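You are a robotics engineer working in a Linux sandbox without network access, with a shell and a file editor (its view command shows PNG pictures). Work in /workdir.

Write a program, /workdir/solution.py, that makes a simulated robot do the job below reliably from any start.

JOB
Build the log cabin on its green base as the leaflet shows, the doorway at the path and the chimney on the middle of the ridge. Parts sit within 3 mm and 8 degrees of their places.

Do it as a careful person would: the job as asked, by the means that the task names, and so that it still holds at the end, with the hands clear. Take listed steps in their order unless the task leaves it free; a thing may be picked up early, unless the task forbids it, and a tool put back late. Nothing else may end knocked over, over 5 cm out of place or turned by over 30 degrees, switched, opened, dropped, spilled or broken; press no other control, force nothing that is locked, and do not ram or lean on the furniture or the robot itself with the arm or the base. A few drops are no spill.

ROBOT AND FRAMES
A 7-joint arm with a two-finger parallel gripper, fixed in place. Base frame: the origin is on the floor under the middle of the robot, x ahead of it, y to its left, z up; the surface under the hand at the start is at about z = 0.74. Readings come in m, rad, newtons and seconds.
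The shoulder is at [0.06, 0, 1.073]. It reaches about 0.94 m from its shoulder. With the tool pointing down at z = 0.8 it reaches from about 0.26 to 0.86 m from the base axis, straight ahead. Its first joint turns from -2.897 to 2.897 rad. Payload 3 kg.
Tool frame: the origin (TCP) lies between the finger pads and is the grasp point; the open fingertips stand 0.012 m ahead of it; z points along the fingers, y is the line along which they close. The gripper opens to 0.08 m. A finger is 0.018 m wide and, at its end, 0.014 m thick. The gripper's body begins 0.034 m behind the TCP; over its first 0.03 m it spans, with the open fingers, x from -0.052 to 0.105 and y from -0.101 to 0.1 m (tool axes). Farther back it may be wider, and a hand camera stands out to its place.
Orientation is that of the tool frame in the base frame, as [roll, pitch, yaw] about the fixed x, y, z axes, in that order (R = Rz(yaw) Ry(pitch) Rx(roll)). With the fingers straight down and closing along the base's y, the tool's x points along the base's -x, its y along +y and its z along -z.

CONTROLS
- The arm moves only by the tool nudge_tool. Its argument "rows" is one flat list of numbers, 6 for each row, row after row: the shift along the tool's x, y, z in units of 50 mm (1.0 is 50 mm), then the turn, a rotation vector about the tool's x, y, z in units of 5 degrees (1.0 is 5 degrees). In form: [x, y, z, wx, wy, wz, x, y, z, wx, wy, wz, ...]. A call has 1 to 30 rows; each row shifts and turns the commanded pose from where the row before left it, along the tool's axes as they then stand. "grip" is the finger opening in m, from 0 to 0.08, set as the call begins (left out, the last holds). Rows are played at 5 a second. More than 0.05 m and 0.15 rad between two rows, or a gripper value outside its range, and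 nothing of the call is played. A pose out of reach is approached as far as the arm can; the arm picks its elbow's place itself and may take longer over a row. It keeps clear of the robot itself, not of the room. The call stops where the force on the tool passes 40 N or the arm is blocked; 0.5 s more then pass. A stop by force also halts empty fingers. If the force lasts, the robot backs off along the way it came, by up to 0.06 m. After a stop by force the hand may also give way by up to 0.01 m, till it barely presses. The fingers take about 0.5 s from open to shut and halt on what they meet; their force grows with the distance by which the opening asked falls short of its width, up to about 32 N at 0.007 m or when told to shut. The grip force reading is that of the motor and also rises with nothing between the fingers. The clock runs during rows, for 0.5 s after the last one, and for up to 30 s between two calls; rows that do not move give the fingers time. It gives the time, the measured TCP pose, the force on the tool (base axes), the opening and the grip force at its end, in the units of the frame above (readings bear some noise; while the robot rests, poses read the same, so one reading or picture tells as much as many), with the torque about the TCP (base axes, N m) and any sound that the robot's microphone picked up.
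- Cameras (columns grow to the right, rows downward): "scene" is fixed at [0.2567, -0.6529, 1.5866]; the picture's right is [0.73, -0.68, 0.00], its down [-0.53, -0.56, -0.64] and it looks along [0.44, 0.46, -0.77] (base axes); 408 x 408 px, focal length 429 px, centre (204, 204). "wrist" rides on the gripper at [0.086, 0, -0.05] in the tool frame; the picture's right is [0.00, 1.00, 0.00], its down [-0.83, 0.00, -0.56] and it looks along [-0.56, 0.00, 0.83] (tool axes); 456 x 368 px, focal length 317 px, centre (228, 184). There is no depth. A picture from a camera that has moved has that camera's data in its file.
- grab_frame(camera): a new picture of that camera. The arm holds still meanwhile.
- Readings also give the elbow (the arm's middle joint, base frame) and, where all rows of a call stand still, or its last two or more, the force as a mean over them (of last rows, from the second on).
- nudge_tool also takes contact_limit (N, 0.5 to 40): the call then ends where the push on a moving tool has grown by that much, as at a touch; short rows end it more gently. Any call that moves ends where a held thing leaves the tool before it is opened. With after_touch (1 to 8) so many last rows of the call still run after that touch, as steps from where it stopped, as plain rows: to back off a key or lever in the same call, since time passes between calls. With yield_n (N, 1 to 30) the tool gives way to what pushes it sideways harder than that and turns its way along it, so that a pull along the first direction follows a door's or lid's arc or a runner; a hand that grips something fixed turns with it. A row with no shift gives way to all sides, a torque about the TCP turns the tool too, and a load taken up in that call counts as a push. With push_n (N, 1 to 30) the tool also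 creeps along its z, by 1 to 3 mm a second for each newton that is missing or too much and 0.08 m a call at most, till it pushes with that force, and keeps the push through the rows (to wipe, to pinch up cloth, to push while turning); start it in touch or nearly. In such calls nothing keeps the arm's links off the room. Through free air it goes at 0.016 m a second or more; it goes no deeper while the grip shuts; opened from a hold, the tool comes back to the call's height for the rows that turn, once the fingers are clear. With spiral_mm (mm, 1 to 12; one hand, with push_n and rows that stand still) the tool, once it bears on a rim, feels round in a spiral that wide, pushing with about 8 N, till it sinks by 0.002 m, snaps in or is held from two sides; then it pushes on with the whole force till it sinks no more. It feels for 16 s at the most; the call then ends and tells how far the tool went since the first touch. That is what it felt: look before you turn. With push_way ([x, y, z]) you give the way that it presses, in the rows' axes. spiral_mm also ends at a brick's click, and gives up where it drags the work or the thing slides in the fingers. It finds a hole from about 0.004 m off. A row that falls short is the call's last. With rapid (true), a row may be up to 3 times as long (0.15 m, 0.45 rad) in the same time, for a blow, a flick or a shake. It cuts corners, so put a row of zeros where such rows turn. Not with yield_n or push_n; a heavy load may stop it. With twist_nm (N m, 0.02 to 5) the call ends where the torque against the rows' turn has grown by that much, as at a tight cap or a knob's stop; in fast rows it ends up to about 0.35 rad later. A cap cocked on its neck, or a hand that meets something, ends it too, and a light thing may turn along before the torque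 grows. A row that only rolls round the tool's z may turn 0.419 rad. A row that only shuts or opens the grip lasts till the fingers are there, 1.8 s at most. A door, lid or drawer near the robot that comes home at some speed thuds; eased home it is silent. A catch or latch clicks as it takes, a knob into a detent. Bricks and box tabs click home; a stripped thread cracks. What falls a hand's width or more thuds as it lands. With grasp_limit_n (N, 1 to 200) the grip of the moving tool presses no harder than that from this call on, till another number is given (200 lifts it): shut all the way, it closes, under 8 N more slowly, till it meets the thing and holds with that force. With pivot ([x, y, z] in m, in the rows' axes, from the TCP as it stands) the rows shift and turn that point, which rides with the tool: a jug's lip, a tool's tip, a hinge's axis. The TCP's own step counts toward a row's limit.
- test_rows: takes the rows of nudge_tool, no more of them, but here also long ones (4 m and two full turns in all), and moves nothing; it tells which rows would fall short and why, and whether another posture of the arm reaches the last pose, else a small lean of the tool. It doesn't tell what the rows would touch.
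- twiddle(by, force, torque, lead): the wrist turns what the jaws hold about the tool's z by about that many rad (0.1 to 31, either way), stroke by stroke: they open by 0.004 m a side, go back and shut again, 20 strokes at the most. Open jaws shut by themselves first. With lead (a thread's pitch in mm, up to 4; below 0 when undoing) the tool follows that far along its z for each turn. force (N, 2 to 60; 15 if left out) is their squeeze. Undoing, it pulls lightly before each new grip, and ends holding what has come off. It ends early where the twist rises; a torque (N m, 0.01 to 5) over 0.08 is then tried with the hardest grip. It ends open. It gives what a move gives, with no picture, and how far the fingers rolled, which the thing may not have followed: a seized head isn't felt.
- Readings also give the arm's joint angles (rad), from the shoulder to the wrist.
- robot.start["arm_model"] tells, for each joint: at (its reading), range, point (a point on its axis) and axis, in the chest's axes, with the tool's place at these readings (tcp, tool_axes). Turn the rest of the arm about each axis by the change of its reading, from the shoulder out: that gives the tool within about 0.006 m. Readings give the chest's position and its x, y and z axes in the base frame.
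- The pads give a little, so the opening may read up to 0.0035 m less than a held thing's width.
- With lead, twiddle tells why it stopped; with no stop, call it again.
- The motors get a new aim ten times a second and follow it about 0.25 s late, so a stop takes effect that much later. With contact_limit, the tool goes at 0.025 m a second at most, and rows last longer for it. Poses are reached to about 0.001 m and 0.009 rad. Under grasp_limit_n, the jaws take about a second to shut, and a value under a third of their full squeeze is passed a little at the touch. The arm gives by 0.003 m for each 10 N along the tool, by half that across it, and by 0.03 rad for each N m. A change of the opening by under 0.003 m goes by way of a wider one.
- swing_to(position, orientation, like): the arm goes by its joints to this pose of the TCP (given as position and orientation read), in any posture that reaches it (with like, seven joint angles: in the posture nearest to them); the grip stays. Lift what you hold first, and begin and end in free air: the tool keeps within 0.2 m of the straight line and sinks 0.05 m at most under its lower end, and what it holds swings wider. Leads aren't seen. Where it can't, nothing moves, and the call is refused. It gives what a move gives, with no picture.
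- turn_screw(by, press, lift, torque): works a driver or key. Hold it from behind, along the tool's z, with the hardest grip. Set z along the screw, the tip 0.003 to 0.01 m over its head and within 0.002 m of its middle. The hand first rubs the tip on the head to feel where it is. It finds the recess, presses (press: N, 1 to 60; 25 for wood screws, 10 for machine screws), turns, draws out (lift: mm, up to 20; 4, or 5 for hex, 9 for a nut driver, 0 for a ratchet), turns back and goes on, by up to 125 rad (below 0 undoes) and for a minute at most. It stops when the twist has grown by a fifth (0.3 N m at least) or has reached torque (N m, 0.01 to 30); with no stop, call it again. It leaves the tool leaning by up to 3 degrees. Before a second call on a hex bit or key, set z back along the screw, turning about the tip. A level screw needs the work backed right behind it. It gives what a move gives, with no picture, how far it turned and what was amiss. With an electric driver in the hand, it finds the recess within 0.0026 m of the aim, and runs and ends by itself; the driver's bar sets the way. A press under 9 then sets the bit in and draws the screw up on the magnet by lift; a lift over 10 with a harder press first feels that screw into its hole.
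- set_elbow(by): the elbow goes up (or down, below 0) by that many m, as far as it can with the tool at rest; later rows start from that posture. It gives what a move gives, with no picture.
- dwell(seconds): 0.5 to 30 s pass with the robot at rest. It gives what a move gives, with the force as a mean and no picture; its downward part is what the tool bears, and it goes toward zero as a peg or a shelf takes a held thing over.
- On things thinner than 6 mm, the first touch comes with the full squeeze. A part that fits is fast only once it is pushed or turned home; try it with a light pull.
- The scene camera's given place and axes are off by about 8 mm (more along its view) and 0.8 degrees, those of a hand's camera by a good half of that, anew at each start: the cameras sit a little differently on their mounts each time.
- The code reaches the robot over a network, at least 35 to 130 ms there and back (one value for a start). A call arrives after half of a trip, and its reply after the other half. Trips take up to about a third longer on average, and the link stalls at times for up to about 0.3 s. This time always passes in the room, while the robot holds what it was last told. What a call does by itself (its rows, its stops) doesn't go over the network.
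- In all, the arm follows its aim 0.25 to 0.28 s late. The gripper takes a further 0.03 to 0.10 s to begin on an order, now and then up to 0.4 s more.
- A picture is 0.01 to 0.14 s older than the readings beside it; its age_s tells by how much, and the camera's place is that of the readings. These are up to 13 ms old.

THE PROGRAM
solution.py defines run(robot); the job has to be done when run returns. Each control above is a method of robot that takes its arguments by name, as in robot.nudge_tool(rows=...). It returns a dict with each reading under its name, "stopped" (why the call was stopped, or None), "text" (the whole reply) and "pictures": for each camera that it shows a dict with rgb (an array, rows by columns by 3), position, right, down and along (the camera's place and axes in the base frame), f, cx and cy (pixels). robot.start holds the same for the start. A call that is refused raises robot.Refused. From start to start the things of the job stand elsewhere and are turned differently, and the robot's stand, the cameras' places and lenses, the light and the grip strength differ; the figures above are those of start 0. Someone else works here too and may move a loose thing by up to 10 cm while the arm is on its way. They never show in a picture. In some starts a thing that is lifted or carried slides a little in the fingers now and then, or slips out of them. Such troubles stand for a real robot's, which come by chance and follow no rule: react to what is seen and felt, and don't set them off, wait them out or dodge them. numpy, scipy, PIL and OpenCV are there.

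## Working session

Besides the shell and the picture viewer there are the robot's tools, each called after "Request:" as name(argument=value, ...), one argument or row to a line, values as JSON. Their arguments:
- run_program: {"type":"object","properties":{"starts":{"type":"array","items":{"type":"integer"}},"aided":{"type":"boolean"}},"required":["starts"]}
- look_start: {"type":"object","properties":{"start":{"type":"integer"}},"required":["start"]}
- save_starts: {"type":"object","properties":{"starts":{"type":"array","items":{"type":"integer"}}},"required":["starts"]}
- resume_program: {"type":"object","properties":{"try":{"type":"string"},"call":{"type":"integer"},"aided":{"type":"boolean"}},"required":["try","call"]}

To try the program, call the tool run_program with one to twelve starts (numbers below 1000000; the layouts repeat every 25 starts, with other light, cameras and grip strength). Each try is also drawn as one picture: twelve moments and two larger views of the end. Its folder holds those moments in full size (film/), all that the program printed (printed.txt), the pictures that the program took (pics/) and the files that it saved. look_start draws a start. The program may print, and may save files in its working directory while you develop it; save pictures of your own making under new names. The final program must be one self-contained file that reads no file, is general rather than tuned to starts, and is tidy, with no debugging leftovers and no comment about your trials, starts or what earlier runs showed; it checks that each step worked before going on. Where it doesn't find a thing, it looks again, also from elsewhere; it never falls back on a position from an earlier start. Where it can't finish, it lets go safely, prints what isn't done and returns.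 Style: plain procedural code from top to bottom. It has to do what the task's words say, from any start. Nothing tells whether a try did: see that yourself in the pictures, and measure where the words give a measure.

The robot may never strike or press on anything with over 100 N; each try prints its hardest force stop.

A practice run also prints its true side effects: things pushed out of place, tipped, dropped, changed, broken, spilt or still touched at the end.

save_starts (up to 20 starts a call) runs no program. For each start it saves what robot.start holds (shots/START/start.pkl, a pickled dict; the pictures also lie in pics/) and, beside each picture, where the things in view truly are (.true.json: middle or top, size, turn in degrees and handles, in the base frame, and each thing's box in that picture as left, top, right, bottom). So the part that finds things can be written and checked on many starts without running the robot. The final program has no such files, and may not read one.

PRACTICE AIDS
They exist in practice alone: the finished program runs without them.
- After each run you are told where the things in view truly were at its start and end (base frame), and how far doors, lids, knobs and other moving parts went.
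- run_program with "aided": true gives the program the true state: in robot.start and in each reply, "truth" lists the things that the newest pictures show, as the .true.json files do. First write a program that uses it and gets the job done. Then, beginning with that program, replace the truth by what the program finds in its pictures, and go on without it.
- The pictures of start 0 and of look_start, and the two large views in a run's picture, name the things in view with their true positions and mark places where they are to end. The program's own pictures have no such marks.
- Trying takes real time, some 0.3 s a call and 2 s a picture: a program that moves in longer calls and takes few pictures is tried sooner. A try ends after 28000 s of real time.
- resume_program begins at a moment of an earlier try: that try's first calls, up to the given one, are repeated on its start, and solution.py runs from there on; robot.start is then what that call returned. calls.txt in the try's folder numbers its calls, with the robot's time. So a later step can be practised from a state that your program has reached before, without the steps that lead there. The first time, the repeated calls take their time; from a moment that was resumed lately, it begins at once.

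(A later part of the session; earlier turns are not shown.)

```bash
cd /workdir && ./build.sh x_dbg.py && wc -l src/* && cat build.sh && cat src/70_move.py src/80_run.py
```

```text
  267 src/10_kit.py
  205 src/20_arm.py
  276 src/30_see.py
   77 src/40_base.py
  181 src/50_find.py
   50 src/55_survey.py
  289 src/60_plan.py
  252 src/70_move.py
  150 src/80_run.py
 1747 total
#!/bin/bash
# build.sh [extra files...]: joins src/[0-9]*.py (+ extras) into solution.py; without extras the log()/debug() lines are left out
cd /workdir; python3 - "$@" <<'P'
import sys,glob,re
fs=sorted(glob.glob('src/[0-9]*.py'))
code='\n\n\n'.join(open(f).read().strip('\n') for f in fs)+'\n'
clean=re.sub(r'(?m)^ +(log|debug)\(.*\n','',code)
open('core.py','w').write(clean)
open('solution.py','w').write(code+''.join('\n\n'+open(f).read() for f in sys.argv[1:]) if sys.argv[1:] else clean)
P
# ---------------------------------------------------------------- moving a part

def other_lies(world, part):
    """The part's pose and the others that it could be mistaken for."""
    pose, shape = part["pose"], part["shape"]
    guesses = [resting(world, shape, pose), resting(world, shape, pose @ (BY_ENDS if part["kind"] == "chimney" else ON_SIDE))]
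    return [pose] + [guess for guess in guesses if abs(guess[2, 3] - pose[2, 3]) < 5 * MM]


def holding(world, grasp):
    """Whether the fingers stand as far apart as this grasp needs."""
    return -4 * MM < world["reading"]["gripper_width"] - grasp["width"] < 1.5 * MM + grasp["slack"]


def look_closely(world, part):
    """Refits the part to a new picture. Tells whether it lies as expected."""
    view, shape = snap(world), part["shape"]
    score, pose = best_fit(world, part["kind"], other_lies(world, part), [view], (12, 8, 5, 3, 2), part)
    settled = resting(world, shape, pose)
    if abs(apply(settled, shape["corners"]) - apply(pose, shape["corners"])).max() < 3 * MM:
        pose = fit(shape, settled, [view], (5, 3, 2), leeway(5, 5, 0.1, 0.1, 0.1, 5, inverse(settled)),
                   hulls(neighbours(world, shape, pose[:3, 3], part)))
    debug(world, "close", view, part["kind"], pose, part["pose"], score)
    distance, angle = gap_between(part["pose"], pose)
    if score < (0.45 if world["failed"] else 0.6):
        world["doubt"] = pose[:3, 3]
        return False
    part["pose"] = pose
    return distance < 4 * MM and angle < 7 * DEG


def still_there(world, part):
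    """Whether a new picture shows the part where it was seen last."""
    view = snap(world)
    score, pose = best_fit(world, part["kind"], [part["pose"]], [view], (4, 2), part)
    debug(world, "close", view, part["kind"], pose, part["pose"], score)
    return score > (0.7 if part["shape"]["radius"] > 0.05 else 0.5) and gap_between(part["pose"], pose)[0] < 3 * MM


def approach(world, goal, opening):
    """Lowers the open fingers to the goal, gently. Tells whether nothing was in their way."""
    ready = goal @ shift(z=-22 * MM)
    if play(world, straight(world["aim"], ready, 15 * MM) + [ready]) and steer(world, ready, finger_points(opening), 1.2 * MM):
        play(world, [world["aim"] @ shift(z=depth * MM) for depth in (4, 7, 10, 13, 16, 18, 19.5, 21, 22)], contact_limit=5)
    return gap_between(goal, world["tool"])[0] < 3.7 * MM


def note_failure(world, part, pose):
    """Rules out this tool pose for now, and has the part sought afresh."""
    world["failed"].append(pose)
    world["doubt"] = part["pose"][:3, 3]
    forget(world, part)


def reach_for(world, move):
    """Brings the open fingers round the part. Tells whether they are there."""
    part, grasp = move["part"], move["grasp"]
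    part["pose"] = move["start"]
    free = travel(world, part["pose"] @ grasp["pose"] @ shift(z=-HOVER), grip=move["opening"])
    for second_time in (False, True):
        if free and not look_closely(world, part):
            if world["doubt"] is None:
                return False
            break
        if not free or not approach(world, part["pose"] @ grasp["pose"], move["opening"]):
            break
        if second_time or grasp["slack"] or still_there(world, part):
            return True
        withdraw(world)
    log("   blocked", step_between(part["pose"] @ grasp["pose"], world["tool"]) / U, world["reading"]["wrist_force"], (world["reading"]["stopped"] or "")[:40])
    note_failure(world, part, move["start"] @ grasp["pose"])
    return False


def withdraw(world):
    slide(world, -world["aim"][:3, 2] * HOVER, 10 * MM)


def pick_up(world, move):
    """Grips the part and lifts it. Tells whether it is in the hand."""
    part, grasp = move["part"], move["grasp"]
    if reach_for(world, move):
        miss = step_between(part["pose"] @ grasp["pose"], world["tool"]) * (1, 0, 1, 0, 1, 0)
        set_grip(world, 0)
        log("   width", world["reading"]["gripper_width"], world["reading"]["wrist_force"], (miss / U)[[0, 2]], (step_between(part["pose"] @ grasp["pose"], world["tool"]) / U)[[0, 2]], quiet=holding(world, grasp))
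        if holding(world, grasp):
            forget(world, part)
            world.update(held=part, hold=inverse(stepped(grasp["pose"], miss)), failed=[])
            slide(world, (0, 0, 25 * MM), 6 * MM)
            return True
        set_grip(world, move["opening"])
        note_failure(world, part, move["start"] @ grasp["pose"])
    withdraw(world)
    return False


def stroke(world, move):
    """Draws or tips a part with the fingertips, which leaves it to be found anew."""
    part, path = move["part"], move["path"]
    planned = part["pose"]
    there = travel(world, path[0] @ shift(z=-HOVER), grip=move["opening"])
    if there and look_closely(world, part):
        path = [shift(*(part["pose"] - planned)[:3, 3]) @ pose for pose in path]
        if approach(world, path[0], move["opening"]):
            play(world, path[1:], **move["options"])
            part["pose"] = shift(*(path[-1] - path[0])[:3, 3]) @ part["pose"]
        log("   stroke", (world["tool"] - path[-1])[:3, 3] / MM, world["reading"]["wrist_force"], (world["reading"]["stopped"] or "")[:60])
        world["aim"] = world["tool"]
        withdraw(world)
    elif there and world["doubt"] is None:
        return
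    note_failure(world, part, move["path"][0])


def measure_hold(world, grasp):
    """Sees how the held part sits between the fingers, where its weight may have made it sink and tip.

    Gives the view and the score of the fit.
    """
    view, shape, hold, tool = snap(world), world["held"]["shape"], world["hold"], world["tool"]
    holds = [hold, inverse(grasp["square"])] if grasp["slack"] else [hold]
    down = -tool[2, :3] * (1, 0, 1)
    tipping = np.clip(np.cross(hold[:3, 3], down)[1] / (12 * MM), -1, 1)
    fits = []
    for pitch, depth, doubt, start in product((0, 6, 13, 22), (0, 3, 8), (0.3, 2), holds):
        stiffness = leeway(doubt, 0.5, 5, 0.1 + grasp["slack"] / MM, 2, 0.3, inverse(hold))
        guess = tool @ shift(*depth * MM * down) @ turn(y=tipping * pitch * DEG) @ start
        pose = fit(shape, guess, [view], (8, 5, 3, 2) if pitch + depth + doubt > 1 else (4, 3, 2), stiffness)
        fits.append((agreement(shape, pose, [view]) - 0.005 * (pitch + depth + 5 * doubt), pose))
    score, pose = max(fits, key=lambda entry: entry[0])
    debug(world, "hold", view, world["held"]["kind"], pose, tool @ hold, score)
    if score > 0.35:
        world["hold"] = inverse(tool) @ pose
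    return view, score


def height_over(world, goal):
    return (world["tool"] @ world["hold"] - goal)[2, 3]


def lower(world, goal, above, below):
    """Lowers the held part on to the goal until it touches. Gives how far above the goal that was."""
    ready = shift(z=above) @ goal @ inverse(world["hold"])
    load = apply(world["hold"], world["held"]["shape"]["corners"])
    if play(world, straight(world["aim"], ready, 5 * MM) + [ready], contact_limit=5) and steer(world, ready, load, 0.6 * MM):
        slide(world, (0, 0, -above - below), 1.2 * MM, contact_limit=4)
    log("   seat", step_between(goal, world["tool"] @ world["hold"]) / U, world["reading"]["wrist_force"], world["reading"]["gripper_width"], (world["reading"]["stopped"] or "free")[-50:])
    return height_over(world, goal)


def likeliest_offset(misses):
    """Where the notches most likely mesh, given the offsets at which they did not."""
    offsets = grid(np.linspace(-3, 3, 25), np.linspace(-3, 3, 25)) * MM
    chances = np.exp(-np.hypot(np.linalg.norm(offsets, axis=1), 0.7 * MM) / (0.6 * MM))
    for miss in misses:
        chances *= 1 - 0.5 * ramp(abs(offsets - miss).max(1), MM, 0.3 * MM)
    return offsets[np.argmax(chances)]


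def rub(world, goal):
    """Rubs the held part lightly over the logs towards the goal, so that it sinks in where the notches mesh.

    Gives how far above the goal it ends.
    """
    world["aim"] = world["tool"]
    way = (goal - world["tool"] @ world["hold"])[:3, 3] * (1, 1, 0)
    path = straight(world["tool"], shift(*way) @ world["tool"], 0.25 * MM)
    play(world, path + path[-1:] * 2, push_n=2, push_way=(-world["tool"][2, :3]).tolist())
    world["aim"] = world["tool"]
    if height_over(world, goal) < 3.2 * MM:
        slide(world, (0, 0, -7 * MM), 1.2 * MM, contact_limit=3)
    log("   rub", step_between(goal, world["tool"] @ world["hold"]) / U, world["reading"]["wrist_force"])
    return height_over(world, goal)


def seat(world, grasp, goal):
    """Sets the held part into its place on the cabin. Tells whether it has sunk in there."""
    part, misses = world["held"], []
    notched = part["kind"] not in ("roof panel", "chimney")
    if part["kind"] == "roof panel":
        # Set down a little way up the slope, it clears the gables' lips and then slides down to them.
        goal = goal @ shift(y=3 * MM * np.sign(goal[2, 1]))
    for _ in range(8):
        view, score = measure_hold(world, grasp)
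        if score < 0.3 and not misses or base_misfit(world, view, [(part["shape"]["hull"], world["tool"] @ world["hold"])]) > 0.12:
            return False
        for rubbing in (False, True, True, True) if notched else (False,):
            target = goal @ shift(*likeliest_offset(misses))
            height = rub(world, target) if rubbing else lower(world, target, 7 * MM, 5 * MM)
            if height < -4 * MM or height > 12 * MM or not holding(world, grasp):
                return False
            if height < 2.3 * MM:
                centre(world, shift(z=height + 0.3 * MM) @ goal)
                return True
            misses.append(step_between(shift(z=height) @ goal, world["tool"] @ world["hold"])[:2])
        slide(world, (0, 0, 5 * MM), 5 * MM)
    return False


def centre(world, goal):
    """Eases the seated part, and the logs under it within their play, towards the goal."""
    for _ in range(3):
        error = (goal - world["tool"] @ world["hold"])[:3, 3]
        if np.linalg.norm(error[:2]) < 0.8 * MM or not slide(world, 0.7 * error, MM, contact_limit=4):
            break
    log("   centred", step_between(goal, world["tool"] @ world["hold"]) / U, quiet=True)


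def release(world, pile):
    """Lets go of the held part, which joins the loose or the built ones, and withdraws."""
    part = world["held"]
    part["pose"] = world["tool"] @ world["hold"]
    set_grip(world, min(world["reading"]["gripper_width"] + 9 * MM, WIDE_OPEN))
    world[pile].append(part)
    world["held"] = None
    withdraw(world)


def set_aside(world, move):
    """Puts the held part down beside the cabin, making up for the way it sits in the fingers where there is room for that."""
    part, grasp = move["part"], move["grasp"]
    measure_hold(world, grasp)
    goals = spare_poses(world, part, UPRIGHT) if move["final"] else [move["goal"]]
    goal = best_access(world, part, goals, dict(grasp, pose=inverse(world["hold"]) @ shift(z=-3 * MM)), (0,))[1]
    if goal is None:
        goal = move["start" if move["final"] else "goal"] @ grasp["pose"] @ world["hold"]
        points = apply(goal, part["shape"]["samples"][:, 0])
        goal = shift(z=max(0, *ground(world, points) - points[:, 2])) @ goal
    if holding(world, grasp):
        travel(world, shift(z=25 * MM) @ goal @ inverse(world["hold"]))
    if holding(world, grasp):
        measure_hold(world, grasp)
        lower(world, goal, 8 * MM, 15 * MM)
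        release(world, "loose")


def deliver(world, move):
    """Carries the held part to its goal; if it will not go in there, to a free spot. Tells whether it is at its goal."""
    grasp = move["grasp"]
    if move["final"]:
        if travel(world, shift(z=25 * MM) @ move["goal"] @ inverse(world["hold"])) and seat(world, grasp, move["goal"]):
            release(world, "built")
            return True
        slide(world, (0, 0, 25 * MM), 8 * MM)
    if holding(world, grasp):
        log("   aside", world["reading"]["gripper_width"])
        set_aside(world, move)
    log("   DROPPED", world["reading"]["clock"], world["tool"][:3, 3] / MM, world["reading"]["gripper_width"], quiet=not world["held"])
    arrived = not move["final"] and not world["held"]
    world.update(held=None, doubt=world["tool"][:3, 3])
    forget(world, move["part"])
    return arrived
# ---------------------------------------------------------------- the job

def view_base(world, ahead, distance, yaw, tilt):
    away = world["leaflet"]["pose"][:3, 0]
    return look(world, world["base"]["pose"][:3, 3] + ahead * away, distance, heading(away) + yaw * DEG, tilt * DEG)


def sight_base(world):
    """Finds the base roughly from high above. Gives the view that shows it, or None."""
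    last = world["base"]["pose"]
    for yaw, distance in ((0, 0.38), (0, 0.5), (60, 0.5), (-60, 0.5)):
        view = view_base(world, 0, distance, yaw, 18)
        poses = spot_base(view, last[2, 3])
        if poses:
            move_base(world, min(poses, key=lambda pose: gap_between(pose, last)[1]) if world["built"] else poses[0])
            fit_base(world, [view], (10, 6, 3))
            return view
    return None


def place_room(world):
    """Finds the base in a wide picture, and puts the leaflet and the workbench where they stand to it."""
    picture = world["robot"].start["pictures"]["scene"]
    view = make_view(picture, colour_cast([picture["rgb"]]))
    for bearing in (0, 35, -35, None):
        poses = spot_base(view, world["table"] + LAWN * MM)
        if poses or bearing is None:
            break
        view = look(world, apply(turn(z=bearing * DEG), (0.55, 0, world["table"])), 0.45, bearing * DEG, 10 * DEG)
    if poses:
        middle = poses[0] @ shift(-15 * MM, 0, -LAWN * MM)
        world["base"]["pose"] = poses[0]
        world["leaflet"]["pose"] = middle @ turn(z=np.pi * (middle[:2, 0] @ middle[:2, 3] < 0)) @ shift(0.17)
        world["workbench"]["pose"] = world["leaflet"]["pose"] @ shift(y=-0.54)


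def find_base(world):
    """Finds the base, and on it the camera's true seat on the hand. Gives the views of it, or None."""
    place_room(world)
    for _ in range(4):
        views = [sight_base(world)]
        if not views[0]:
            continue
        fit_leaflet(world, views, 90, 0)
        for stance in ((0, 0.25, 80, 28), (-0.06, 0.15, 170, 22), (0.06, 0.15, 20, 46),
                       (0, 0.25, -80, 28), (-0.06, 0.15, 0, 10)):
            views.append(view_base(world, *stance))
            fit_mount(world, views, (16, 10, 6, 3, 2))
        log("cal", np.array([[base_misfit(world, view), agreement(SHAPES["base"], world["base"]["pose"], [view])] for view in views]).T.ravel())
        if all(base_misfit(world, view) < 0.03 for view in views):
            world["table"] = world["leaflet"]["pose"][2, 3] = world["base"]["pose"][2, 3] - LAWN * MM
            return views
        world["mount"] = np.eye(4)
        world["base"]["pose"][2, 3] = world["table"] + LAWN * MM
    return None


def follow_base(world):
    """Finds the base anew, in case it has been moved."""
    view = sight_base(world)
    if view:
        fit_base(world, [view, view_base(world, 0, 0.27, -80, 28), view_base(world, 0, 0.27, 80, 28)], (10, 6, 3, 2))
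    debug(world, "FOLLOW", view, "base", world["base"]["pose"])


def in_place(world, number, views):
    """Refits the built part with this number to the views. Tells whether it is where the leaflet has it."""
    part = world["built"][number]
    goal = world["base"]["pose"] @ STEPS[number][1]
    goal = min((goal @ alike for alike in part["shape"]["alike"]), key=lambda pose: gap_between(pose, part["pose"])[1])
    part["score"], pose = best_fit(world, part["kind"], [goal, part["pose"], shift(z=4.5 * MM) @ goal], views, (8, 5, 3, 2), part)
    debug(world, "check", views[-1], part["kind"], pose, goal, part["score"], views[0], quiet=number < len(world["built"]) - 1)
    if part["score"] < 0.45:
        return False
    part["pose"] = pose
    distance, angle = gap_between(goal, pose)
    lifted = (apply(pose, part["shape"]["corners"]) - apply(goal, part["shape"]["corners"]))[:, 2].max()
    return distance < 2.4 * MM and angle < 6 * DEG and lifted < 3 * MM


def check_cabin(world):
    """Looks whether the base and the newest parts are in place. Parts that are not count as loose again."""
    views = [snap(world)] if world["doubt"] is None else []
    for yaw in (80, -80, 0):
        views.append(view_base(world, 0, 0.27 + 0.004 * len(world["built"]), yaw, 28))
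        if yaw == 80 and base_misfit(world, views[-1]) > 0.03:
            follow_base(world)
            views, world["doubt"] = [snap(world)], world["base"]["pose"][:3, 3]
        wrong = [number for number in range(len(world["built"]))[-3:] if not in_place(world, number, views)]
        if not wrong:
            return
    world["loose"] += [part for part in world["built"][wrong[0]:] if part["score"] >= 0.45]
    world["built"] = world["built"][:wrong[0]]
    if not all_found(world):
        world["doubt"] = world["base"]["pose"][:3, 3]
    log("   WRONG", wrong)


def build(world):
    """Moves parts until the cabin stands or no move is left."""
    for _ in range(4 * len(STEPS)):
        if len(world["built"]) == len(STEPS):
            return
        if world["doubt"] is not None:
            search(world, world["doubt"])
            world["doubt"] = None
        move = plan_move(world)
        if move is None:
            world.update(loose=[], failed=[])
            find_parts(world, survey(world, 0, 0.34))
            search(world, world["base"]["pose"][:3, 3])
            move = plan_move(world)
        if move is None:
            return
        log(len(world["built"]), move["part"]["kind"], "t", world["reading"]["clock"], "from", move["part"]["pose"][:3, 3] / MM, move["part"]["pose"][2, :3], *(["stroke", (move["path"][-1] - move["path"][0])[:3, 3] / MM, move["path"][0][:3, 2]] if "path" in move else ["grasp", move["grasp"]["pose"][:3, 3] / MM, move["grasp"]["pose"][:3, 2], round(move["opening"] / MM), move["goal"][2, :3], move["final"]]))
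        if "path" in move:
            stroke(world, move)
        elif pick_up(world, move) and (not deliver(world, move) or move["final"]):
            check_cabin(world)


def take_stock(world):
    """Finds the base, its surroundings and the parts. Tells whether the base is there."""
    base_views = find_base(world)
    if base_views is None:
        return False
    views = survey(world, 0, 0.36)
    fit_leaflet(world, base_views + views, 24, 100)
    find_workbench(world, views)
    find_boards(world, views)
    find_parts(world, views)
    debug(world, "survey", views + base_views)
    return True


def run(robot):
    world = new_world(robot)
    if not take_stock(world):
        print("Not done: the base was not found, so nothing is built.")
        return
    if not all_found(world):
        find_parts(world, survey(world, 70 * DEG, 0.3))
    log("found", len(world["loose"]), "mount", step_between(np.eye(4), world["mount"]) / U, world["base"]["pose"][:3, 3] / MM)
    build(world)
    view_base(world, 0, 0.35, 80, 28)
    debug(world, "finish", None)
    if len(world["built"]) == len(STEPS):
        print("The cabin is built.")
    else:
        print("Not done: still to be placed:", ", ".join(kind for kind, _ in STEPS[len(world["built"]):]))
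```

```bash
cd /workdir && cat src/20_arm.py src/60_plan.py
```

```text
# ---------------------------------------------------------------- the arm

DOWN = np.diag([-1.0, 1.0, -1.0, 1.0])
TIP = 12 * MM       # from the grasp point to the fingertips
WIDE_OPEN = 0.08


def hand_body_points():
    """Points on the palm, the cameras and the wrist, in the tool frame."""
    palm = [(x, y, min(-34, 11 - abs(y) / 2)) for x in (-20, 0, 20) for y in np.linspace(-101, 101, 21)]
    flanks = grid((-30, 30), np.linspace(-103, 103, 9), (-60, -85, -112))
    camera = [(x, y, z) for x, z in ((35, -34), (52, -34), (70, -36), (88, -44), (106, -59), (106, -88))
              for y in (-16, 0, 16)]
    bracket = [(x, y, z) for x, z in ((-36, -36), (-53, -45), (-53, -70)) for y in (-36, -18, 0, 18, 36)]
    wrist = [(55 * np.cos(a), 55 * np.sin(a), z)
             for a in np.arange(12) * np.pi / 6 for z in (-130, -180, -230, -290)]
    return np.vstack([palm, flanks, camera, bracket, wrist]) * MM


HAND_BODY = hand_body_points()
FINGER_GRID = grid((-9, -3, 3, 9), (0, 0.5, 1), (12, 6, 0, -10, -22)) * (MM, 1, MM)


def finger_points(opening):
    points = FINGER_GRID.copy()
    points[:, 1] = opening / 2 + points[:, 1] * (14 * MM + 0.26 * (TIP - points[:, 2]))
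    return np.vstack([points, points * (1, -1, 1)])


def finger_solids(opening):
    """The fingers, a little enlarged, for masking them out of pictures."""
    inner = opening / MM / 2 - 0.8
    section = np.array([(inner, 13.5), (inner + 16, 13.5), (inner + 22, -6), (inner + 40, -40), (inner, -40)])
    return [prism(section * (side, 1), 0, -11.5, 11.5) for side in (-1, 1)]


def tool_pose(reading):
    pose = shift(*reading["position"])
    pose[:3, :3] = Rotation.from_euler("xyz", reading["orientation"]).as_matrix()
    return pose


def arm_posture(world, pose):
    """Distance from shoulder to wrist, and the hand's turn away from the arm's plane."""
    along = pose[:3, 2]
    arm = pose[:3, 3] - 0.207 * along - world["shoulder"]
    out = arm - (arm @ along) * along
    stretch = np.hypot(np.linalg.norm(out) - 0.088, arm @ along)
    return stretch, wrap(np.arctan2(-out @ pose[:3, 1], -out @ pose[:3, 0]), 45 * DEG)


def reachable(world, pose):
    stretch, twist = arm_posture(world, pose)
    outward = pose[:2, 2] @ pose[:2, 3] / np.linalg.norm(pose[:2, 3])
    return 0.235 < stretch < 0.708 and -104 * DEG < twist < 194 * DEG and -0.55 < outward < 0.3 + stretch


def clearance(world, points, ignore=None):
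    """Least distance from points to the table, the walls and the things around."""
    least = points[:, 2].min() - world["table"]
    in_room = apply(inverse(world["leaflet"]["pose"]), points)
    least = min(least, 0.53 - in_room[:, 1].max(), 0.2 - in_room[:, 0].max())
    low, high = points.min(0), points.max(0)
    for thing in [world["workbench"], world["leaflet"], world["base"]] + world["boards"] + world["loose"] + world["built"]:
        shape = thing["shape"]
        corners = apply(thing["pose"], shape["corners"])
        if thing is not ignore and max((corners.min(0) - high).max(), (low - corners.max(0)).max()) < least:
            local = apply(inverse(thing["pose"]), points)
            least = min([least] + [outside(solid, local).min() for solid in shape["hull"]])
    return least


def hand_points(world, opening):
    """Points on the hand and on the part that it holds, in the tool frame."""
    points = [HAND_BODY, finger_points(opening)]
    if world["held"]:
        points.append(apply(world["hold"], world["held"]["shape"]["samples"][::5, 0]))
    return np.vstack(points)


def play(world, path, **options):
    """Moves the tool through the poses, one a row. Tells whether it went all the way."""
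    for first in range(0, len(path), 30):
        poses = [world["aim"]] + path[first:first + 30]
        steps = np.array([step_between(a, b) for a, b in zip(poses, poses[1:])])
        rows = steps / np.repeat([0.05, 5 * DEG], 3)
        reading = world["robot"].nudge_tool(rows=rows.round(6).ravel().tolist(), **options)
        world.update(reading=reading, tool=tool_pose(reading), aim=poses[-1])
        distance, angle = gap_between(world["tool"], world["aim"])
        if reading["stopped"] or distance > 8 * MM or angle > 3 * DEG:
            world["aim"] = world["tool"]
            return False
    return True


def straight(start, goal, pace=0.03):
    """Poses along a straight line, at most one pace apart."""
    step = step_between(start, goal)
    count = int(max(np.linalg.norm(step[:3]) / pace, np.linalg.norm(step[3:]) / 0.1)) + 1
    return [stepped(start, step * (k + 1) / count) for k in range(count)]


def polar(pose):
    """A tool pose as bearing, radius, height, turn about the vertical and lean (two numbers)."""
    lean = np.cross((0, 0, -1), pose[:3, 2])
    lean *= np.arccos(np.clip(-pose[2, 2], -1, 1)) / max(np.linalg.norm(lean), 1e-9)
    bearing = heading(pose[:3, 3])
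    yaw = wrap(heading(-(turn(*-lean) @ pose)[:3, 0]), bearing + 45 * DEG)
    return np.array([bearing, np.hypot(*pose[:2, 3]), pose[2, 3], yaw, lean[0], lean[1]])


def sweep(start, goal):
    """Poses on an arc round the robot. The wrist turns the way its joint allows, and only while the hand leans little."""
    ends = [polar(start), polar(goal)]
    raised = [np.r_[end[:4], end[4:] / max(np.linalg.norm(end[4:]) / (32 * DEG), 1)] for end in ends]
    path = []
    for first, last in zip(ends[:1] + raised, raised + ends[1:]):
        change = last - first
        way = np.linalg.norm([change[0] * max(first[1], last[1]), change[1], change[2]])
        count = np.ceil(max(way / 0.045, (abs(change[3]) + np.linalg.norm(change[4:])) / 0.14))
        for bearing, radius, z, yaw, lean_x, lean_y in np.linspace(first, last, int(count) + 1)[1:]:
            path.append(shift(radius * np.cos(bearing), radius * np.sin(bearing), z)
                        @ turn(lean_x, lean_y) @ turn(z=yaw) @ DOWN)
    return path or [goal]


def drawn_in(world, pose):
    """The pose, moved towards or away from the robot as far as the arm's length asks for."""
    outward = pose[:2, 3] / np.linalg.norm(pose[:2, 3])
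    for _ in range(60):
        stretch = arm_posture(world, pose)[0]
        if 0.23 < stretch < 0.711:
            break
        pose = shift(*outward * np.sign(0.5 - stretch) * 3 * MM) @ pose
    return pose


def route(world, goal, opening):
    """The lowest way to the goal that keeps the hand and its load clear."""
    start = world["aim"]
    points = hand_points(world, max(opening, world["reading"]["gripper_width"]))
    floor = world["table"] + (22 if world["held"] else 44) * MM
    best, best_room = None, -np.inf
    for height in start[2, 3] + np.arange(0, 0.3, 0.015):
        up, over = (drawn_in(world, shift(z=max(0, height - pose[2, 3])) @ pose) for pose in (start, goal))
        across = [drawn_in(world, pose) for pose in sweep(up, over)]
        checks = [apply(pose, points) for a, b in zip([up] + across, across) for pose in straight(a, b, 0.016)]
        room = min(min(clearance(world, check), check[:, 2].min() - floor) for check in checks)
        if room > best_room + MM:
            best, best_room = straight(start, up) + [up] + across + [over] + straight(over, goal), room
        if room > 14 * MM:
            break
    return best


def unwind(world):
    """Brings the arm, high over the table, back into a posture with the elbow up."""
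    bearing = heading(world["base"]["pose"][:3, 3])
    rest = turn(z=bearing) @ shift(0.5, 0, world["table"] + 0.38) @ DOWN
    if not play(world, route(world, rest, 0)):
        slide(world, (0, 0, rest[2, 3] - world["tool"][2, 3]), 0.03)
    if world["tool"][2, 3] > rest[2, 3] - 0.1:
        try:
            reading = world["robot"].swing_to(
                position=rest[:3, 3].tolist(), orientation=Rotation.from_matrix(rest[:3, :3]).as_euler("xyz").tolist(),
                like=[bearing, 0, 0, 2.2, 0, 1.2, -0.8])
            world.update(reading=reading, tool=tool_pose(reading), aim=tool_pose(reading))
        except world["robot"].Refused:
            log("   REFUSED swing", np.array(world["reading"]["joint angles"]))
            print("The arm keeps its posture.")
    log("   unwound", np.array(world["reading"]["joint angles"]), quiet=abs(world["reading"]["joint angles"][2]) < 0.9)


def travel(world, goal, **options):
    """Goes to the goal, unwinding the arm where that is needed. Tells whether it got there."""
    if not world["held"] and abs(world["reading"]["joint angles"][0] - heading(world["tool"][:3, 3])) > 1.5:
        unwind(world)
    if play(world, route(world, goal, options.get("grip", 0)), **options):
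        return True
    log("   SHORT", np.array(world["reading"]["joint angles"]), world["tool"][:3, 3] / MM, np.array(arm_posture(world, world["tool"])), world["reading"]["text"][-150:].replace("\n", " "))
    if world["reading"]["stopped"]:
        return False
    unwind(world)
    return play(world, route(world, goal, options.get("grip", 0)), **options)


def steer(world, goal, points, tolerance):
    """Corrects the aim until these points of the tool frame stand where the goal puts them."""
    for _ in range(8):
        errors = (apply(world["tool"], points) - apply(goal, points)) * (1, 1, 0.5)
        if np.linalg.norm(errors, axis=1).max() < tolerance:
            break
        if not play(world, [stepped(world["aim"], 0.6 * step_between(world["tool"], goal))]):
            return False
    return True


def slide(world, way, pace, **options):
    """Shifts the aim in a straight line."""
    return play(world, straight(world["aim"], shift(*way) @ world["aim"], pace), **options)


def set_grip(world, opening):
    play(world, [world["aim"]] * 4, grip=opening)
    return world["reading"]["gripper_width"]
# ---------------------------------------------------------------- choosing the next move

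HOVER = 50 * MM     # the hand takes its close look from this far back
BY_ENDS = turn(z=np.pi / 2)


def lean(pose):
    """Angle between the fingers and straight down."""
    return np.arccos(np.clip(-pose[2, 2], -1, 1))


def both_ways(*angles):
    return sorted({sign * angle for angle in angles for sign in (1, -1)})


def along(*offsets, z=0):
    return [(x, 0, z) for x in offsets]


SQUARE = [(pitch, 0) for pitch in both_ways(0, 10, 20, 30, 40, 45, 50)]
ASKEW = list(product(both_ways(0, 20, 30), both_ways(8, 15, 21)))
STEEP = [(pitch, 0) for pitch in both_ways(60, 90, 125, 135, 180)]


def grasps(kind, frame, width, centres, depths, leans, cost=0):
    """Tool poses on a part. The fingers close along the frame's y; the first centre and depth are the best.

    A grasp is steady enough to build with if it is square, nearly upright, and shows the camera the part's end.
    The slack is what a grasp needs in extra opening where it is askew.
    """
    found, shape = [], SHAPES[kind]
    for centre, depth, (pitch, roll) in product(centres, depths, leans):
        square = shift(*np.array(centre) * MM) @ frame @ turn(y=pitch * DEG) @ shift(z=depth * MM) @ DOWN
        x, _, z = apply(inverse(square), shape["samples"][:, 0]).T
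        covered = TIP - z[abs(x) < 9 * MM].min()
        pose = square @ shift(z=TIP - covered / 2) @ turn(x=roll * DEG) @ shift(z=covered / 2 - TIP)
        slack = covered * np.sin(abs(roll) * DEG)
        room = [min(outside(solid, apply(pose, points)).min() for solid in shape["hull"])
                for points in (HAND_BODY, finger_points((width + 5) * MM + slack))]
        x, _, z = apply(inverse(pose), shape["corners"]).T
        if room[0] > 10 * MM and room[1] > 0.5 * MM and covered > (3.9 + width / 2 * np.sin(abs(roll) * DEG)) * MM:
            found.append({"pose": pose, "square": square, "width": width * MM, "slack": slack,
                          "steady": cost == roll == 0 and lean(pose) < 21 * DEG and (x + 0.07 * z).max() < 78 * MM,
                          "cost": cost + np.linalg.norm(np.subtract(centre, centres[0])) / 25
                          + abs(depth - depths[0]) / 4 + abs(pitch) / 15 + abs(roll) / 5})
    return found


GRASPS = {
    "side log": grasps("side log", UPRIGHT, 14, along(-20, -35, -50, 0, 20, 50, 80), (6, 9, 12, 14.5), SQUARE + ASKEW)
    + grasps("side log", ON_SIDE, 19, along(-20, -50, 0, 20, 50), (8, 11, 14.5), SQUARE + ASKEW),
    "end log": grasps("end log", UPRIGHT, 14, along(0, -10, 10, -20, 20, -50, 50), (6, 9, 12, 14.5), SQUARE + ASKEW)
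    + grasps("end log", ON_SIDE, 19, along(0, -10, 10, -20, 20), (8, 11, 14.5), SQUARE + ASKEW),
    "door log": grasps("door log", BY_ENDS, 42, along(0), (6, 8, 11, 14.5), SQUARE + STEEP)
    + grasps("door log", UPRIGHT, 14, along(0, -14, 14), (6, 9, 12), SQUARE + ASKEW + STEEP, cost=2)
    + grasps("door log", ON_SIDE, 19, along(-14, 14), (8, 11), SQUARE + ASKEW, cost=4),
    "gable": grasps("gable", UPRIGHT, 14, along(0) + along(-20, 20, z=-6) + along(-40, 40, z=-10), (7, 12, 17),
                    SQUARE + ASKEW)
    + grasps("gable", ON_SIDE, APEX, along(0), (12, 10, 15), SQUARE + ASKEW),
    "roof panel": grasps("roof panel", UPRIGHT, 13, along(-28, -45, 0, 25, 50, -70, 70, z=5), (7, 9.5, 12, 14),
                         SQUARE + ASKEW)
    + grasps("roof panel", OVERTURNED @ BY_ENDS, 11, along(55.5, z=-8.5), (11.2,), [(10, 0), (-10, 0)])
    + grasps("roof panel", OVERTURNED @ BY_ENDS, 11, along(55.5, z=-15.2), (11,), [(80, 0), (-80, 0)]),
    "chimney": grasps("chimney", BY_ENDS, 27, along(0, z=14), (3, 7), SQUARE + ASKEW + STEEP)
    + grasps("chimney", UPRIGHT, 30, along(0, z=14), (3, 7), SQUARE + ASKEW + STEEP)
    + grasps("chimney", BY_ENDS, 24, along(0, z=-10), (5, 8), STEEP, cost=1)
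    + grasps("chimney", UPRIGHT, 28, along(0, z=-14), (5, 8), STEEP, cost=1),
}

# The ways to set a part down for a better grasp, the most helpful first. From a slight tilt it rights itself.
HELPFUL_LIES = {
    "side log": [UPRIGHT, ON_END, ON_SIDE],
    "end log": [UPRIGHT, ON_END, ON_SIDE],
    "door log": [UPRIGHT, turn(x=15 * DEG), ON_SIDE, ON_END],
    "gable": [UPRIGHT],
    "roof panel": [UPRIGHT, turn(x=70 * DEG)],
    "chimney": [UPRIGHT, turn(x=10 * DEG), turn(y=10 * DEG), ON_SIDE, ON_END, OVERTURNED],
}

# Parts that cannot be righted from lying flat are first propped like this on the edge of a board (y points off it).
PROPPED = {
    "gable": shift(0, 16.5 * MM, -BOARD * MM) @ turn(x=62 * DEG) @ shift(0, 7.1 * MM, APEX / 2 * MM),
    "roof panel": shift(0, 18 * MM, -BOARD * MM) @ turn(x=136 * DEG) @ shift(0, 32.3 * MM, 1.5 * MM),
}


def hand_fits(world, pose, opening, part):
    """Whether the hand can come to this pose and leave it again, and has not failed there before."""
    way = [pose @ shift(z=-back) for back in (0, HOVER / 2, HOVER)]
    return (all(reachable(world, step) for step in way)
            and all(clearance(world, apply(step, finger_points(opening)) + (0, 0, MM), part) > 1.4 * MM
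                    and clearance(world, apply(step, HAND_BODY), part) > 4 * MM for step in way)
            and all(abs(apply(pose, HAND_BODY) - apply(failed, HAND_BODY)).max() > 8 * MM for failed in world["failed"]))


def best_access(world, part, poses, grasp, gaps):
    """The easiest way to have the grasp on the part at one of the poses: cost, pose and opening."""
    options = [(np.inf, None, None)]
    for pose in (pose @ alike for pose in poses for alike in part["shape"]["alike"]):
        if lean(pose @ grasp["pose"]) < 58 * DEG:
            stretch, twist = arm_posture(world, pose @ grasp["pose"])
            cost = ramp(stretch, 0.67, 0.71) + ramp(abs(twist - 45 * DEG), 90 * DEG, 150 * DEG)
            for rank, opening in enumerate(grasp["width"] + grasp["slack"] + np.array(gaps) * MM):
                if cost + 0.5 * rank < options[-1][0] and hand_fits(world, pose @ grasp["pose"], opening, part):
                    options.append((cost + 0.5 * rank, pose, opening))
    return options[-1]


def taking(world, part, pose, grasp):
    return best_access(world, part, [pose], grasp, (5,) if grasp["slack"] else (20, 12, 7))


def best_move(world, parts, goals, choices):
    """The easiest way to bring one of the parts to one of the goals with one of the grasps, or None."""
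    best, least = None, np.inf
    for grasp in sorted(choices, key=lambda grasp: grasp["cost"]):
        if grasp["cost"] >= least:
            break
        for part in parts:
            coming, start, opening = taking(world, part, part["pose"], grasp)
            if grasp["cost"] + coming < least:
                leaving, goal, _ = best_access(world, part, goals, grasp, (4,) if grasp["slack"] else (8,))
                if grasp["cost"] + coming + leaving < least:
                    least = grasp["cost"] + coming + leaving
                    best = {"part": part, "grasp": grasp, "start": start, "opening": opening, "goal": goal, "final": False}
    return best


def free_spots(world, part):
    """Level places with room for the part and the hand, the best first."""
    spots = apply(world["leaflet"]["pose"], grid(np.arange(-0.48, -0.1, 0.02), np.arange(-0.4, 0.38, 0.02), (0,)))
    spots[:, 2] = ground(world, spots)
    taken = np.vstack([apply(thing["pose"], thing["shape"]["samples"][::9, 0])
                       for thing in [world["base"]] + others(world["loose"], part)])
    room = np.linalg.norm(spots[:, None, :2] - taken[:, :2], axis=2).min(1) - part["shape"]["radius"]
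    room = np.minimum(room, 0.08)
    for angle in np.arange(12) * np.pi / 6:
        rim = spots + apply(turn(z=angle), (part["shape"]["radius"] + 8 * MM, 0, 0))
        room[abs(ground(world, rim) - spots[:, 2]) > MM] -= 0.02
    costs = (0.08 * np.linalg.norm(spots - part["pose"][:3, 3], axis=1) - room
             + 0.3 * np.maximum(abs(np.linalg.norm(spots[:, :2], axis=1) - 0.58) - 0.08, 0))
    chosen = []
    for spot in spots[np.argsort(costs)]:
        if len(chosen) < 3 and all(np.linalg.norm(spot - other) > 0.08 for other in chosen):
            chosen.append(spot)
    return chosen


def spare_poses(world, part, lie):
    """The part in this lie on the free spots, turned every way, those across the arm's line first."""
    yaws = (np.array([0, 30, -30, 60, -60, 90, -90, 120, -120, 150, -150, 180]) - 90) * DEG
    return [level_pose(world, part["shape"], spot, heading(spot) + yaw, lie) for spot in free_spots(world, part) for yaw in yaws]


def plan_aside(world, part, lies):
    """A move that brings the part to a free spot, in the first of the lies from which it can be righted. Or None."""
    takes = [grasp for grasp in GRASPS[part["kind"]] if taking(world, part, part["pose"], grasp)[2]]
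    later = dict(world, loose=others(world["loose"], part))
    for rank, lie in enumerate(lies if takes else []):
        for goal in spare_poses(world, part, lie):
            move = best_move(world, [part], [goal], takes)
            if move and (lie[2, 2] > 0.3 or plan_aside(later, dict(part, pose=goal), lies[:rank])):
                return move
    return None


def plan_raise(world, part):
    """A stroke in which the pad of one finger tips a leaning gable on to its foot, or None."""
    pose = max((part["pose"] @ alike for alike in part["shape"]["alike"]), key=lambda pose: pose[2, 1])
    tilt = np.arctan2(pose[2, 1], pose[2, 2])
    if part["kind"] != "gable" or not 20 * DEG < tilt < 72 * DEG:
        return None
    hinge = pose @ shift(0, -7.1 * MM, -APEX / 2 * MM)
    arc = [apply(hinge @ turn(x=-angle), (0, 0, APEX * MM)) for angle in np.arange(0, tilt - 12 * DEG, 3 * DEG)]
    upright = hinge @ turn(x=-tilt)
    back = -5 * MM * upright[:3, 1]
    for roll, flip in product((12, 0), (0, np.pi)):
        hand = upright @ turn(x=roll * DEG) @ shift(0, WIDE_OPEN / 2, TIP - 4 * MM) @ turn(z=flip) @ DOWN
        path = [shift(*point - hinge[:3, 3]) @ hand for point in [arc[0] + back] + arc + [arc[-1] + back]]
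        if all(hand_fits(world, tool, WIDE_OPEN, part) for tool in (path[0], path[-2])):
            return {"part": part, "path": path, "opening": WIDE_OPEN, "options": {"contact_limit": 8}}
    return None


def plan_righting(world, part):
    return plan_aside(world, part, HELPFUL_LIES[part["kind"]]) or plan_raise(world, part)


def plan_prop(world, part):
    """A move that props a fallen part on the nearest edge of a board from where it can be righted, or None."""
    if part["kind"] not in PROPPED:
        return None
    goals = [board["pose"] @ turn(z=side * np.pi / 2) @ shift(offset, board["shape"]["corners"][:, 1 - side % 2].max())
             @ PROPPED[part["kind"]] for board, side, offset in product(world["boards"], range(4), (0, -0.05, 0.05))]
    for goal in sorted(goals, key=lambda goal: gap_between(goal, part["pose"])[0]):
        if clearance(world, apply(shift(z=5 * MM) @ goal, part["shape"]["samples"][::5, 0]), part) > 2 * MM:
            move = best_move(world, [part], [goal], GRASPS[part["kind"]])
            if move and plan_righting(dict(world, loose=others(world["loose"], part)), dict(part, pose=goal)):
                return move
    return None


def drag_ways(world, part):
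    """Points of the part, ways that are free for them, and the poses that the part ends in.

    The part turns about the point where it meets something.
    """
    around = others([world["leaflet"], world["workbench"]] + world["loose"] + world["built"], part)
    points = part["shape"]["samples"][::3, 0]
    end = max(part["shape"]["corners"][:, 0].max() - 22 * MM, 0)
    found = []
    for offset, angle in product(sorted(both_ways(0, 0.6 * end, end), key=abs), np.arange(0, 360, 15) * DEG):
        point, yaw = apply(part["pose"], (offset, 0, 0)), 0
        for count in range(1, 13):
            way = apply(turn(z=angle), (count * 10 * MM, 0, 0))
            for yaw in yaw + np.array([0, 3, -3, 7, -7, 12, -12]) * DEG:
                pose = shift(*point + way) @ turn(z=yaw) @ shift(*-point) @ part["pose"]
                if (ground(world, apply(pose, points), around) - apply(pose, points)[:, 2]).max() < 6 * MM:
                    break
            else:
                break
            if count % 2 == 0:
                found.append((point, way, resting(world, part["shape"], resting(world, part["shape"], pose, around), around)))
    return found


def pressing_pose(world, part, point, way):
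    """A tool pose with the shut fingertips on the part over the point, from which they can go the way. Or None."""
    for pitch, yaw in product((0, 20, 35, -20, -35, -45), (0, 30, -30, 60, -60, 90, -90, 120, 150, 180)):
        tool = turn(z=heading(point) + yaw * DEG) @ turn(y=-pitch * DEG) @ DOWN
        tool = shift(*point - apply(tool, (9 * MM * np.sign(pitch), 0, TIP))) @ tool
        if reachable(world, tool) and reachable(world, shift(*way) @ tool):
            tips = apply(tool, finger_points(0))
            tool = shift(z=(ground(world, tips, [part]) - tips[:, 2]).max()) @ tool
            if all(hand_fits(world, shift(*share * way) @ tool, 0, part) for share in (0, 1, 0.5)):
                return tool
    return None


def plan_drag(world, part):
    """A stroke in which the fingertips draw the part to where it is easiest to grasp, or else towards a free spot. Or None."""
    target = free_spots(world, part)[0]
    choices = sorted(GRASPS[part["kind"]], key=lambda grasp: grasp["cost"])
    best, least = None, np.inf
    for point, way, pose in sorted(drag_ways(world, part), key=lambda entry: np.linalg.norm(entry[2][:2, 3] - target[:2]).round(3)):
        cost = next((grasp["cost"] for grasp in choices if grasp["cost"] < least - 0.5
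                     and all(taking(world, part, shift(*-short * way) @ pose, grasp)[2] for short in (0, 0.1))), 100)
        tool = pressing_pose(world, part, point, way) if cost < least else None
        if tool is not None:
            least = cost
            best = {"part": part, "path": [tool] * 6 + straight(tool, shift(*way) @ tool, 5.1 * MM), "opening": 0,
                    "options": {"push_n": 4, "push_way": (-tool[2, :3]).tolist()}}
    return best


def distance_between(first, second, lift=0.0):
    """Least distance from the first thing, lifted by so much, to the second."""
    points = apply(inverse(second["pose"]) @ shift(z=lift) @ first["pose"], first["shape"]["samples"][:, 0])
    return min(outside(solid, points).min() for solid in second["shape"]["hull"])


def uncovered(world, parts):
    """Those of the parts that have no loose part lying on them."""
    return [part for part in parts
            if all(distance_between(part, other, 10 * MM) > -3 * MM for other in others(world["loose"], part))]


def plan_move(world):
    """The next move: the next part to its place, or else one that makes room for that. None if there is none."""
    kind, place = STEPS[len(world["built"])]
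    site = make_thing("site", world["base"]["pose"])
    in_the_way = [part for part in world["loose"] if distance_between(part, site) < 0]
    wanted = in_the_way or [part for part in world["loose"] if part["kind"] == kind]
    if len(in_the_way) < 2 and all(part["kind"] == kind for part in wanted):
        steady = [grasp for grasp in GRASPS[kind] if grasp["steady"]]
        move = best_move(world, uncovered(world, wanted), [world["base"]["pose"] @ place], steady)
        if move:
            return dict(move, final=True)
    crowding = [part for part in world["loose"]
                if any(distance_between(part, other) < 30 * MM for other in others(wanted, part))]
    for part in uncovered(world, wanted + crowding + (world["built"][-1:] if in_the_way else [])):
        move = plan_righting(world, part) or plan_prop(world, part)
        if move:
            return move
    for part in uncovered(world, wanted + crowding):
        move = plan_drag(world, part)
        if move:
            return move
    return None
```

```bash
cd /workdir && cat src/55_survey.py && cat res.sh x_dbg.py && ls runs 2>/dev/null | tail -5; ls
```

```text
def find_parts(world, views):
    """Forgets the loose parts that are no longer where the views should show them, and adds the missing ones."""
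    for part in list(world["loose"]):
        hiders = hulls(neighbours(world, part["shape"], part["pose"][:3, 3], part))
        points = apply(part["pose"], part["shape"]["samples"][::9, 0])
        showing = [view for view in views if in_sight(view, points, hiders).mean() > 0.7]
        if showing:
            score, pose = best_fit(world, part["kind"], [part["pose"]], showing, (4, 2), part)
            if score < 0.4 or gap_between(part["pose"], pose)[0] > 3 * MM:
                log("   gone", part["kind"], part["pose"][:3, 3] / MM, round(score, 2))
                forget(world, part)
    plan = make_plan(world, views, 10 * MM, [world["workbench"]])
    for kind in ("roof panel", "gable", "side log", "end log", "door log"):
        if missing(world, kind):
            find_coloured(world, views, plan, kind)
    if missing(world, "chimney"):
        find_chimney(world, views, plan)


def forget(world, part):
    for pile in ("loose", "built"):
        world[pile] = others(world[pile], part)


def all_found(world):
    return not any(missing(world, kind) for kind in LIES)


def survey(world, yaw, distance):
    """Pictures of the whole table."""
    room = world["leaflet"]["pose"]
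    places = ((-0.1, 0.14), (-0.1, 0.38), (-0.24, 0.28), (-0.4, 0.38), (-0.4, 0.14), (-0.4, -0.14),
              (-0.4, -0.42), (-0.24, -0.34), (-0.1, -0.42), (-0.1, -0.14))
    return [look(world, apply(room, (x, y, 0)), distance, heading(room[:3, 0]) + yaw, 14 * DEG) for x, y in places]


def search(world, place):
    """Takes stock of the parts round the place, and looks farther afield as long as any is missing."""
    place = np.r_[place[:2], world["table"]]
    views = []
    for yaw, distance in ((0, 0.3), (80, 0.32), (160, 0.36), (-70, 0.4)):
        views.append(look(world, place, distance, heading(place) + yaw * DEG, 16 * DEG))
        debug(world, "search", views[-1])
        if len(views) > 1:
            find_parts(world, views)
            if all_found(world):
                return
    for yaw, distance in ((70, 0.3), (-20, 0.34)):
        if not all_found(world):
            find_parts(world, survey(world, yaw * DEG, distance))
#!/bin/bash
# res.sh RUN I  < experiment(w) source : builds a solution.py that resumes from debug entry I
cd /workdir; (cat x_dbg.py x_res.py; echo "RES_RUN,RES_I='$1',$2"; cat) > tmp/x_both.py; ./build.sh tmp/x_both.py; python3 tmp/callat.py $1 $2
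import pickle,builtins,traceback,re
U=np.repeat([MM,DEG],3)
np.set_printoptions(precision=2,suppress=True,linewidth=200)
DBG=[]
def log(*a,quiet=False):
    s=' '.join(str(np.round(x,1) if isinstance(x,np.ndarray) and abs(x).max()>1 else x) for x in a)
    s=re.sub(r'(?<=\S) +',' ',s).replace('[ ','[').replace(' ]',']')
    with open('log.txt','a') as f: builtins.print(('~' if quiet else '')+s,file=f)
def slim(v): return v and ([slim(x) for x in v] if isinstance(v,list) else {k:v[k] for k in ('rgb','nominal','camera','f','centre','tool','fingers')})
def lite(t): return {k:t[k] for k in t if k!='shape'}
def debug(w,tag,view,kind=None,pose=None,ref=None,score=0,first=None,quiet=False):
    if tag=='finish':
        b=w['base']['pose'];away=heading(w['leaflet']['pose'][:3,0])
        vs=[look(w,apply(b,(0,0,.07)),.24,away+yaw*DEG,52*DEG) for yaw in (110,40,-60)]
        out=[]
        for k,(kind,place) in list(enumerate(STEPS))[:len(w['built'])][-7:]:
            sc,p=best_fit(w,kind,[b@place],vs,(8,5,3,2),w['built'][k]);e=step_between(b@place,p)/U
            out.append('%s %.2f %s %.1f'%(kind[:4],sc,e[:3].round(1),np.linalg.norm(e[3:])))
        log('END',w['reading']['clock'],' | '.join(out))
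        for v in vs: debug(w,'end',v)
        return
    log('  ',len(DBG),tag,*([] if ref is None else [(step_between(ref,pose)/U).round(1),round(score,2)]),*([pose[:3,3]/MM] if tag=='FOLLOW' else []),quiet=quiet or tag=='end')
    if quiet: return
    DBG.append(0)
    with open('dbg.pkl','ab') as f: pickle.dump(dict(tag=tag,view=slim(view),first=slim(first),part=kind and dict(kind=kind,pose=pose),ref=ref,score=score,hold=w['hold'],cast=w['cast'],mount=w['mount'],base=w['base']['pose'],leaflet=w['leaflet']['pose'],workbench=w['workbench']['pose'],built=[lite(t) for t in w['built']],loose=[lite(t) for t in w['loose']],boards=w['boards'] if len(DBG)==1 else None,clock=w['reading']['clock'],shoulder=w['shoulder'],lens=w['lens'],table=w['table']),f)
_run=run
def run(robot):
    try: _run(robot)
    except Exception as e:
        log(traceback.format_exc());builtins.print('CRASH',repr(e)[:200])
030_start48
030_start49
030_start63
031_start27
032_start27
build.sh
col.py
core.py
dv.py
ed.py
fake.py
g1.py
g2.py
g3.py
g4.py
geo.py
lg.sh
lib0.py
mont.py
off.py
pics
res.sh
runs
shots
solution.py
src
start0
sv.py
tmp
x_collect.py
x_dbg.py
x_probe.py
x_res.py
```

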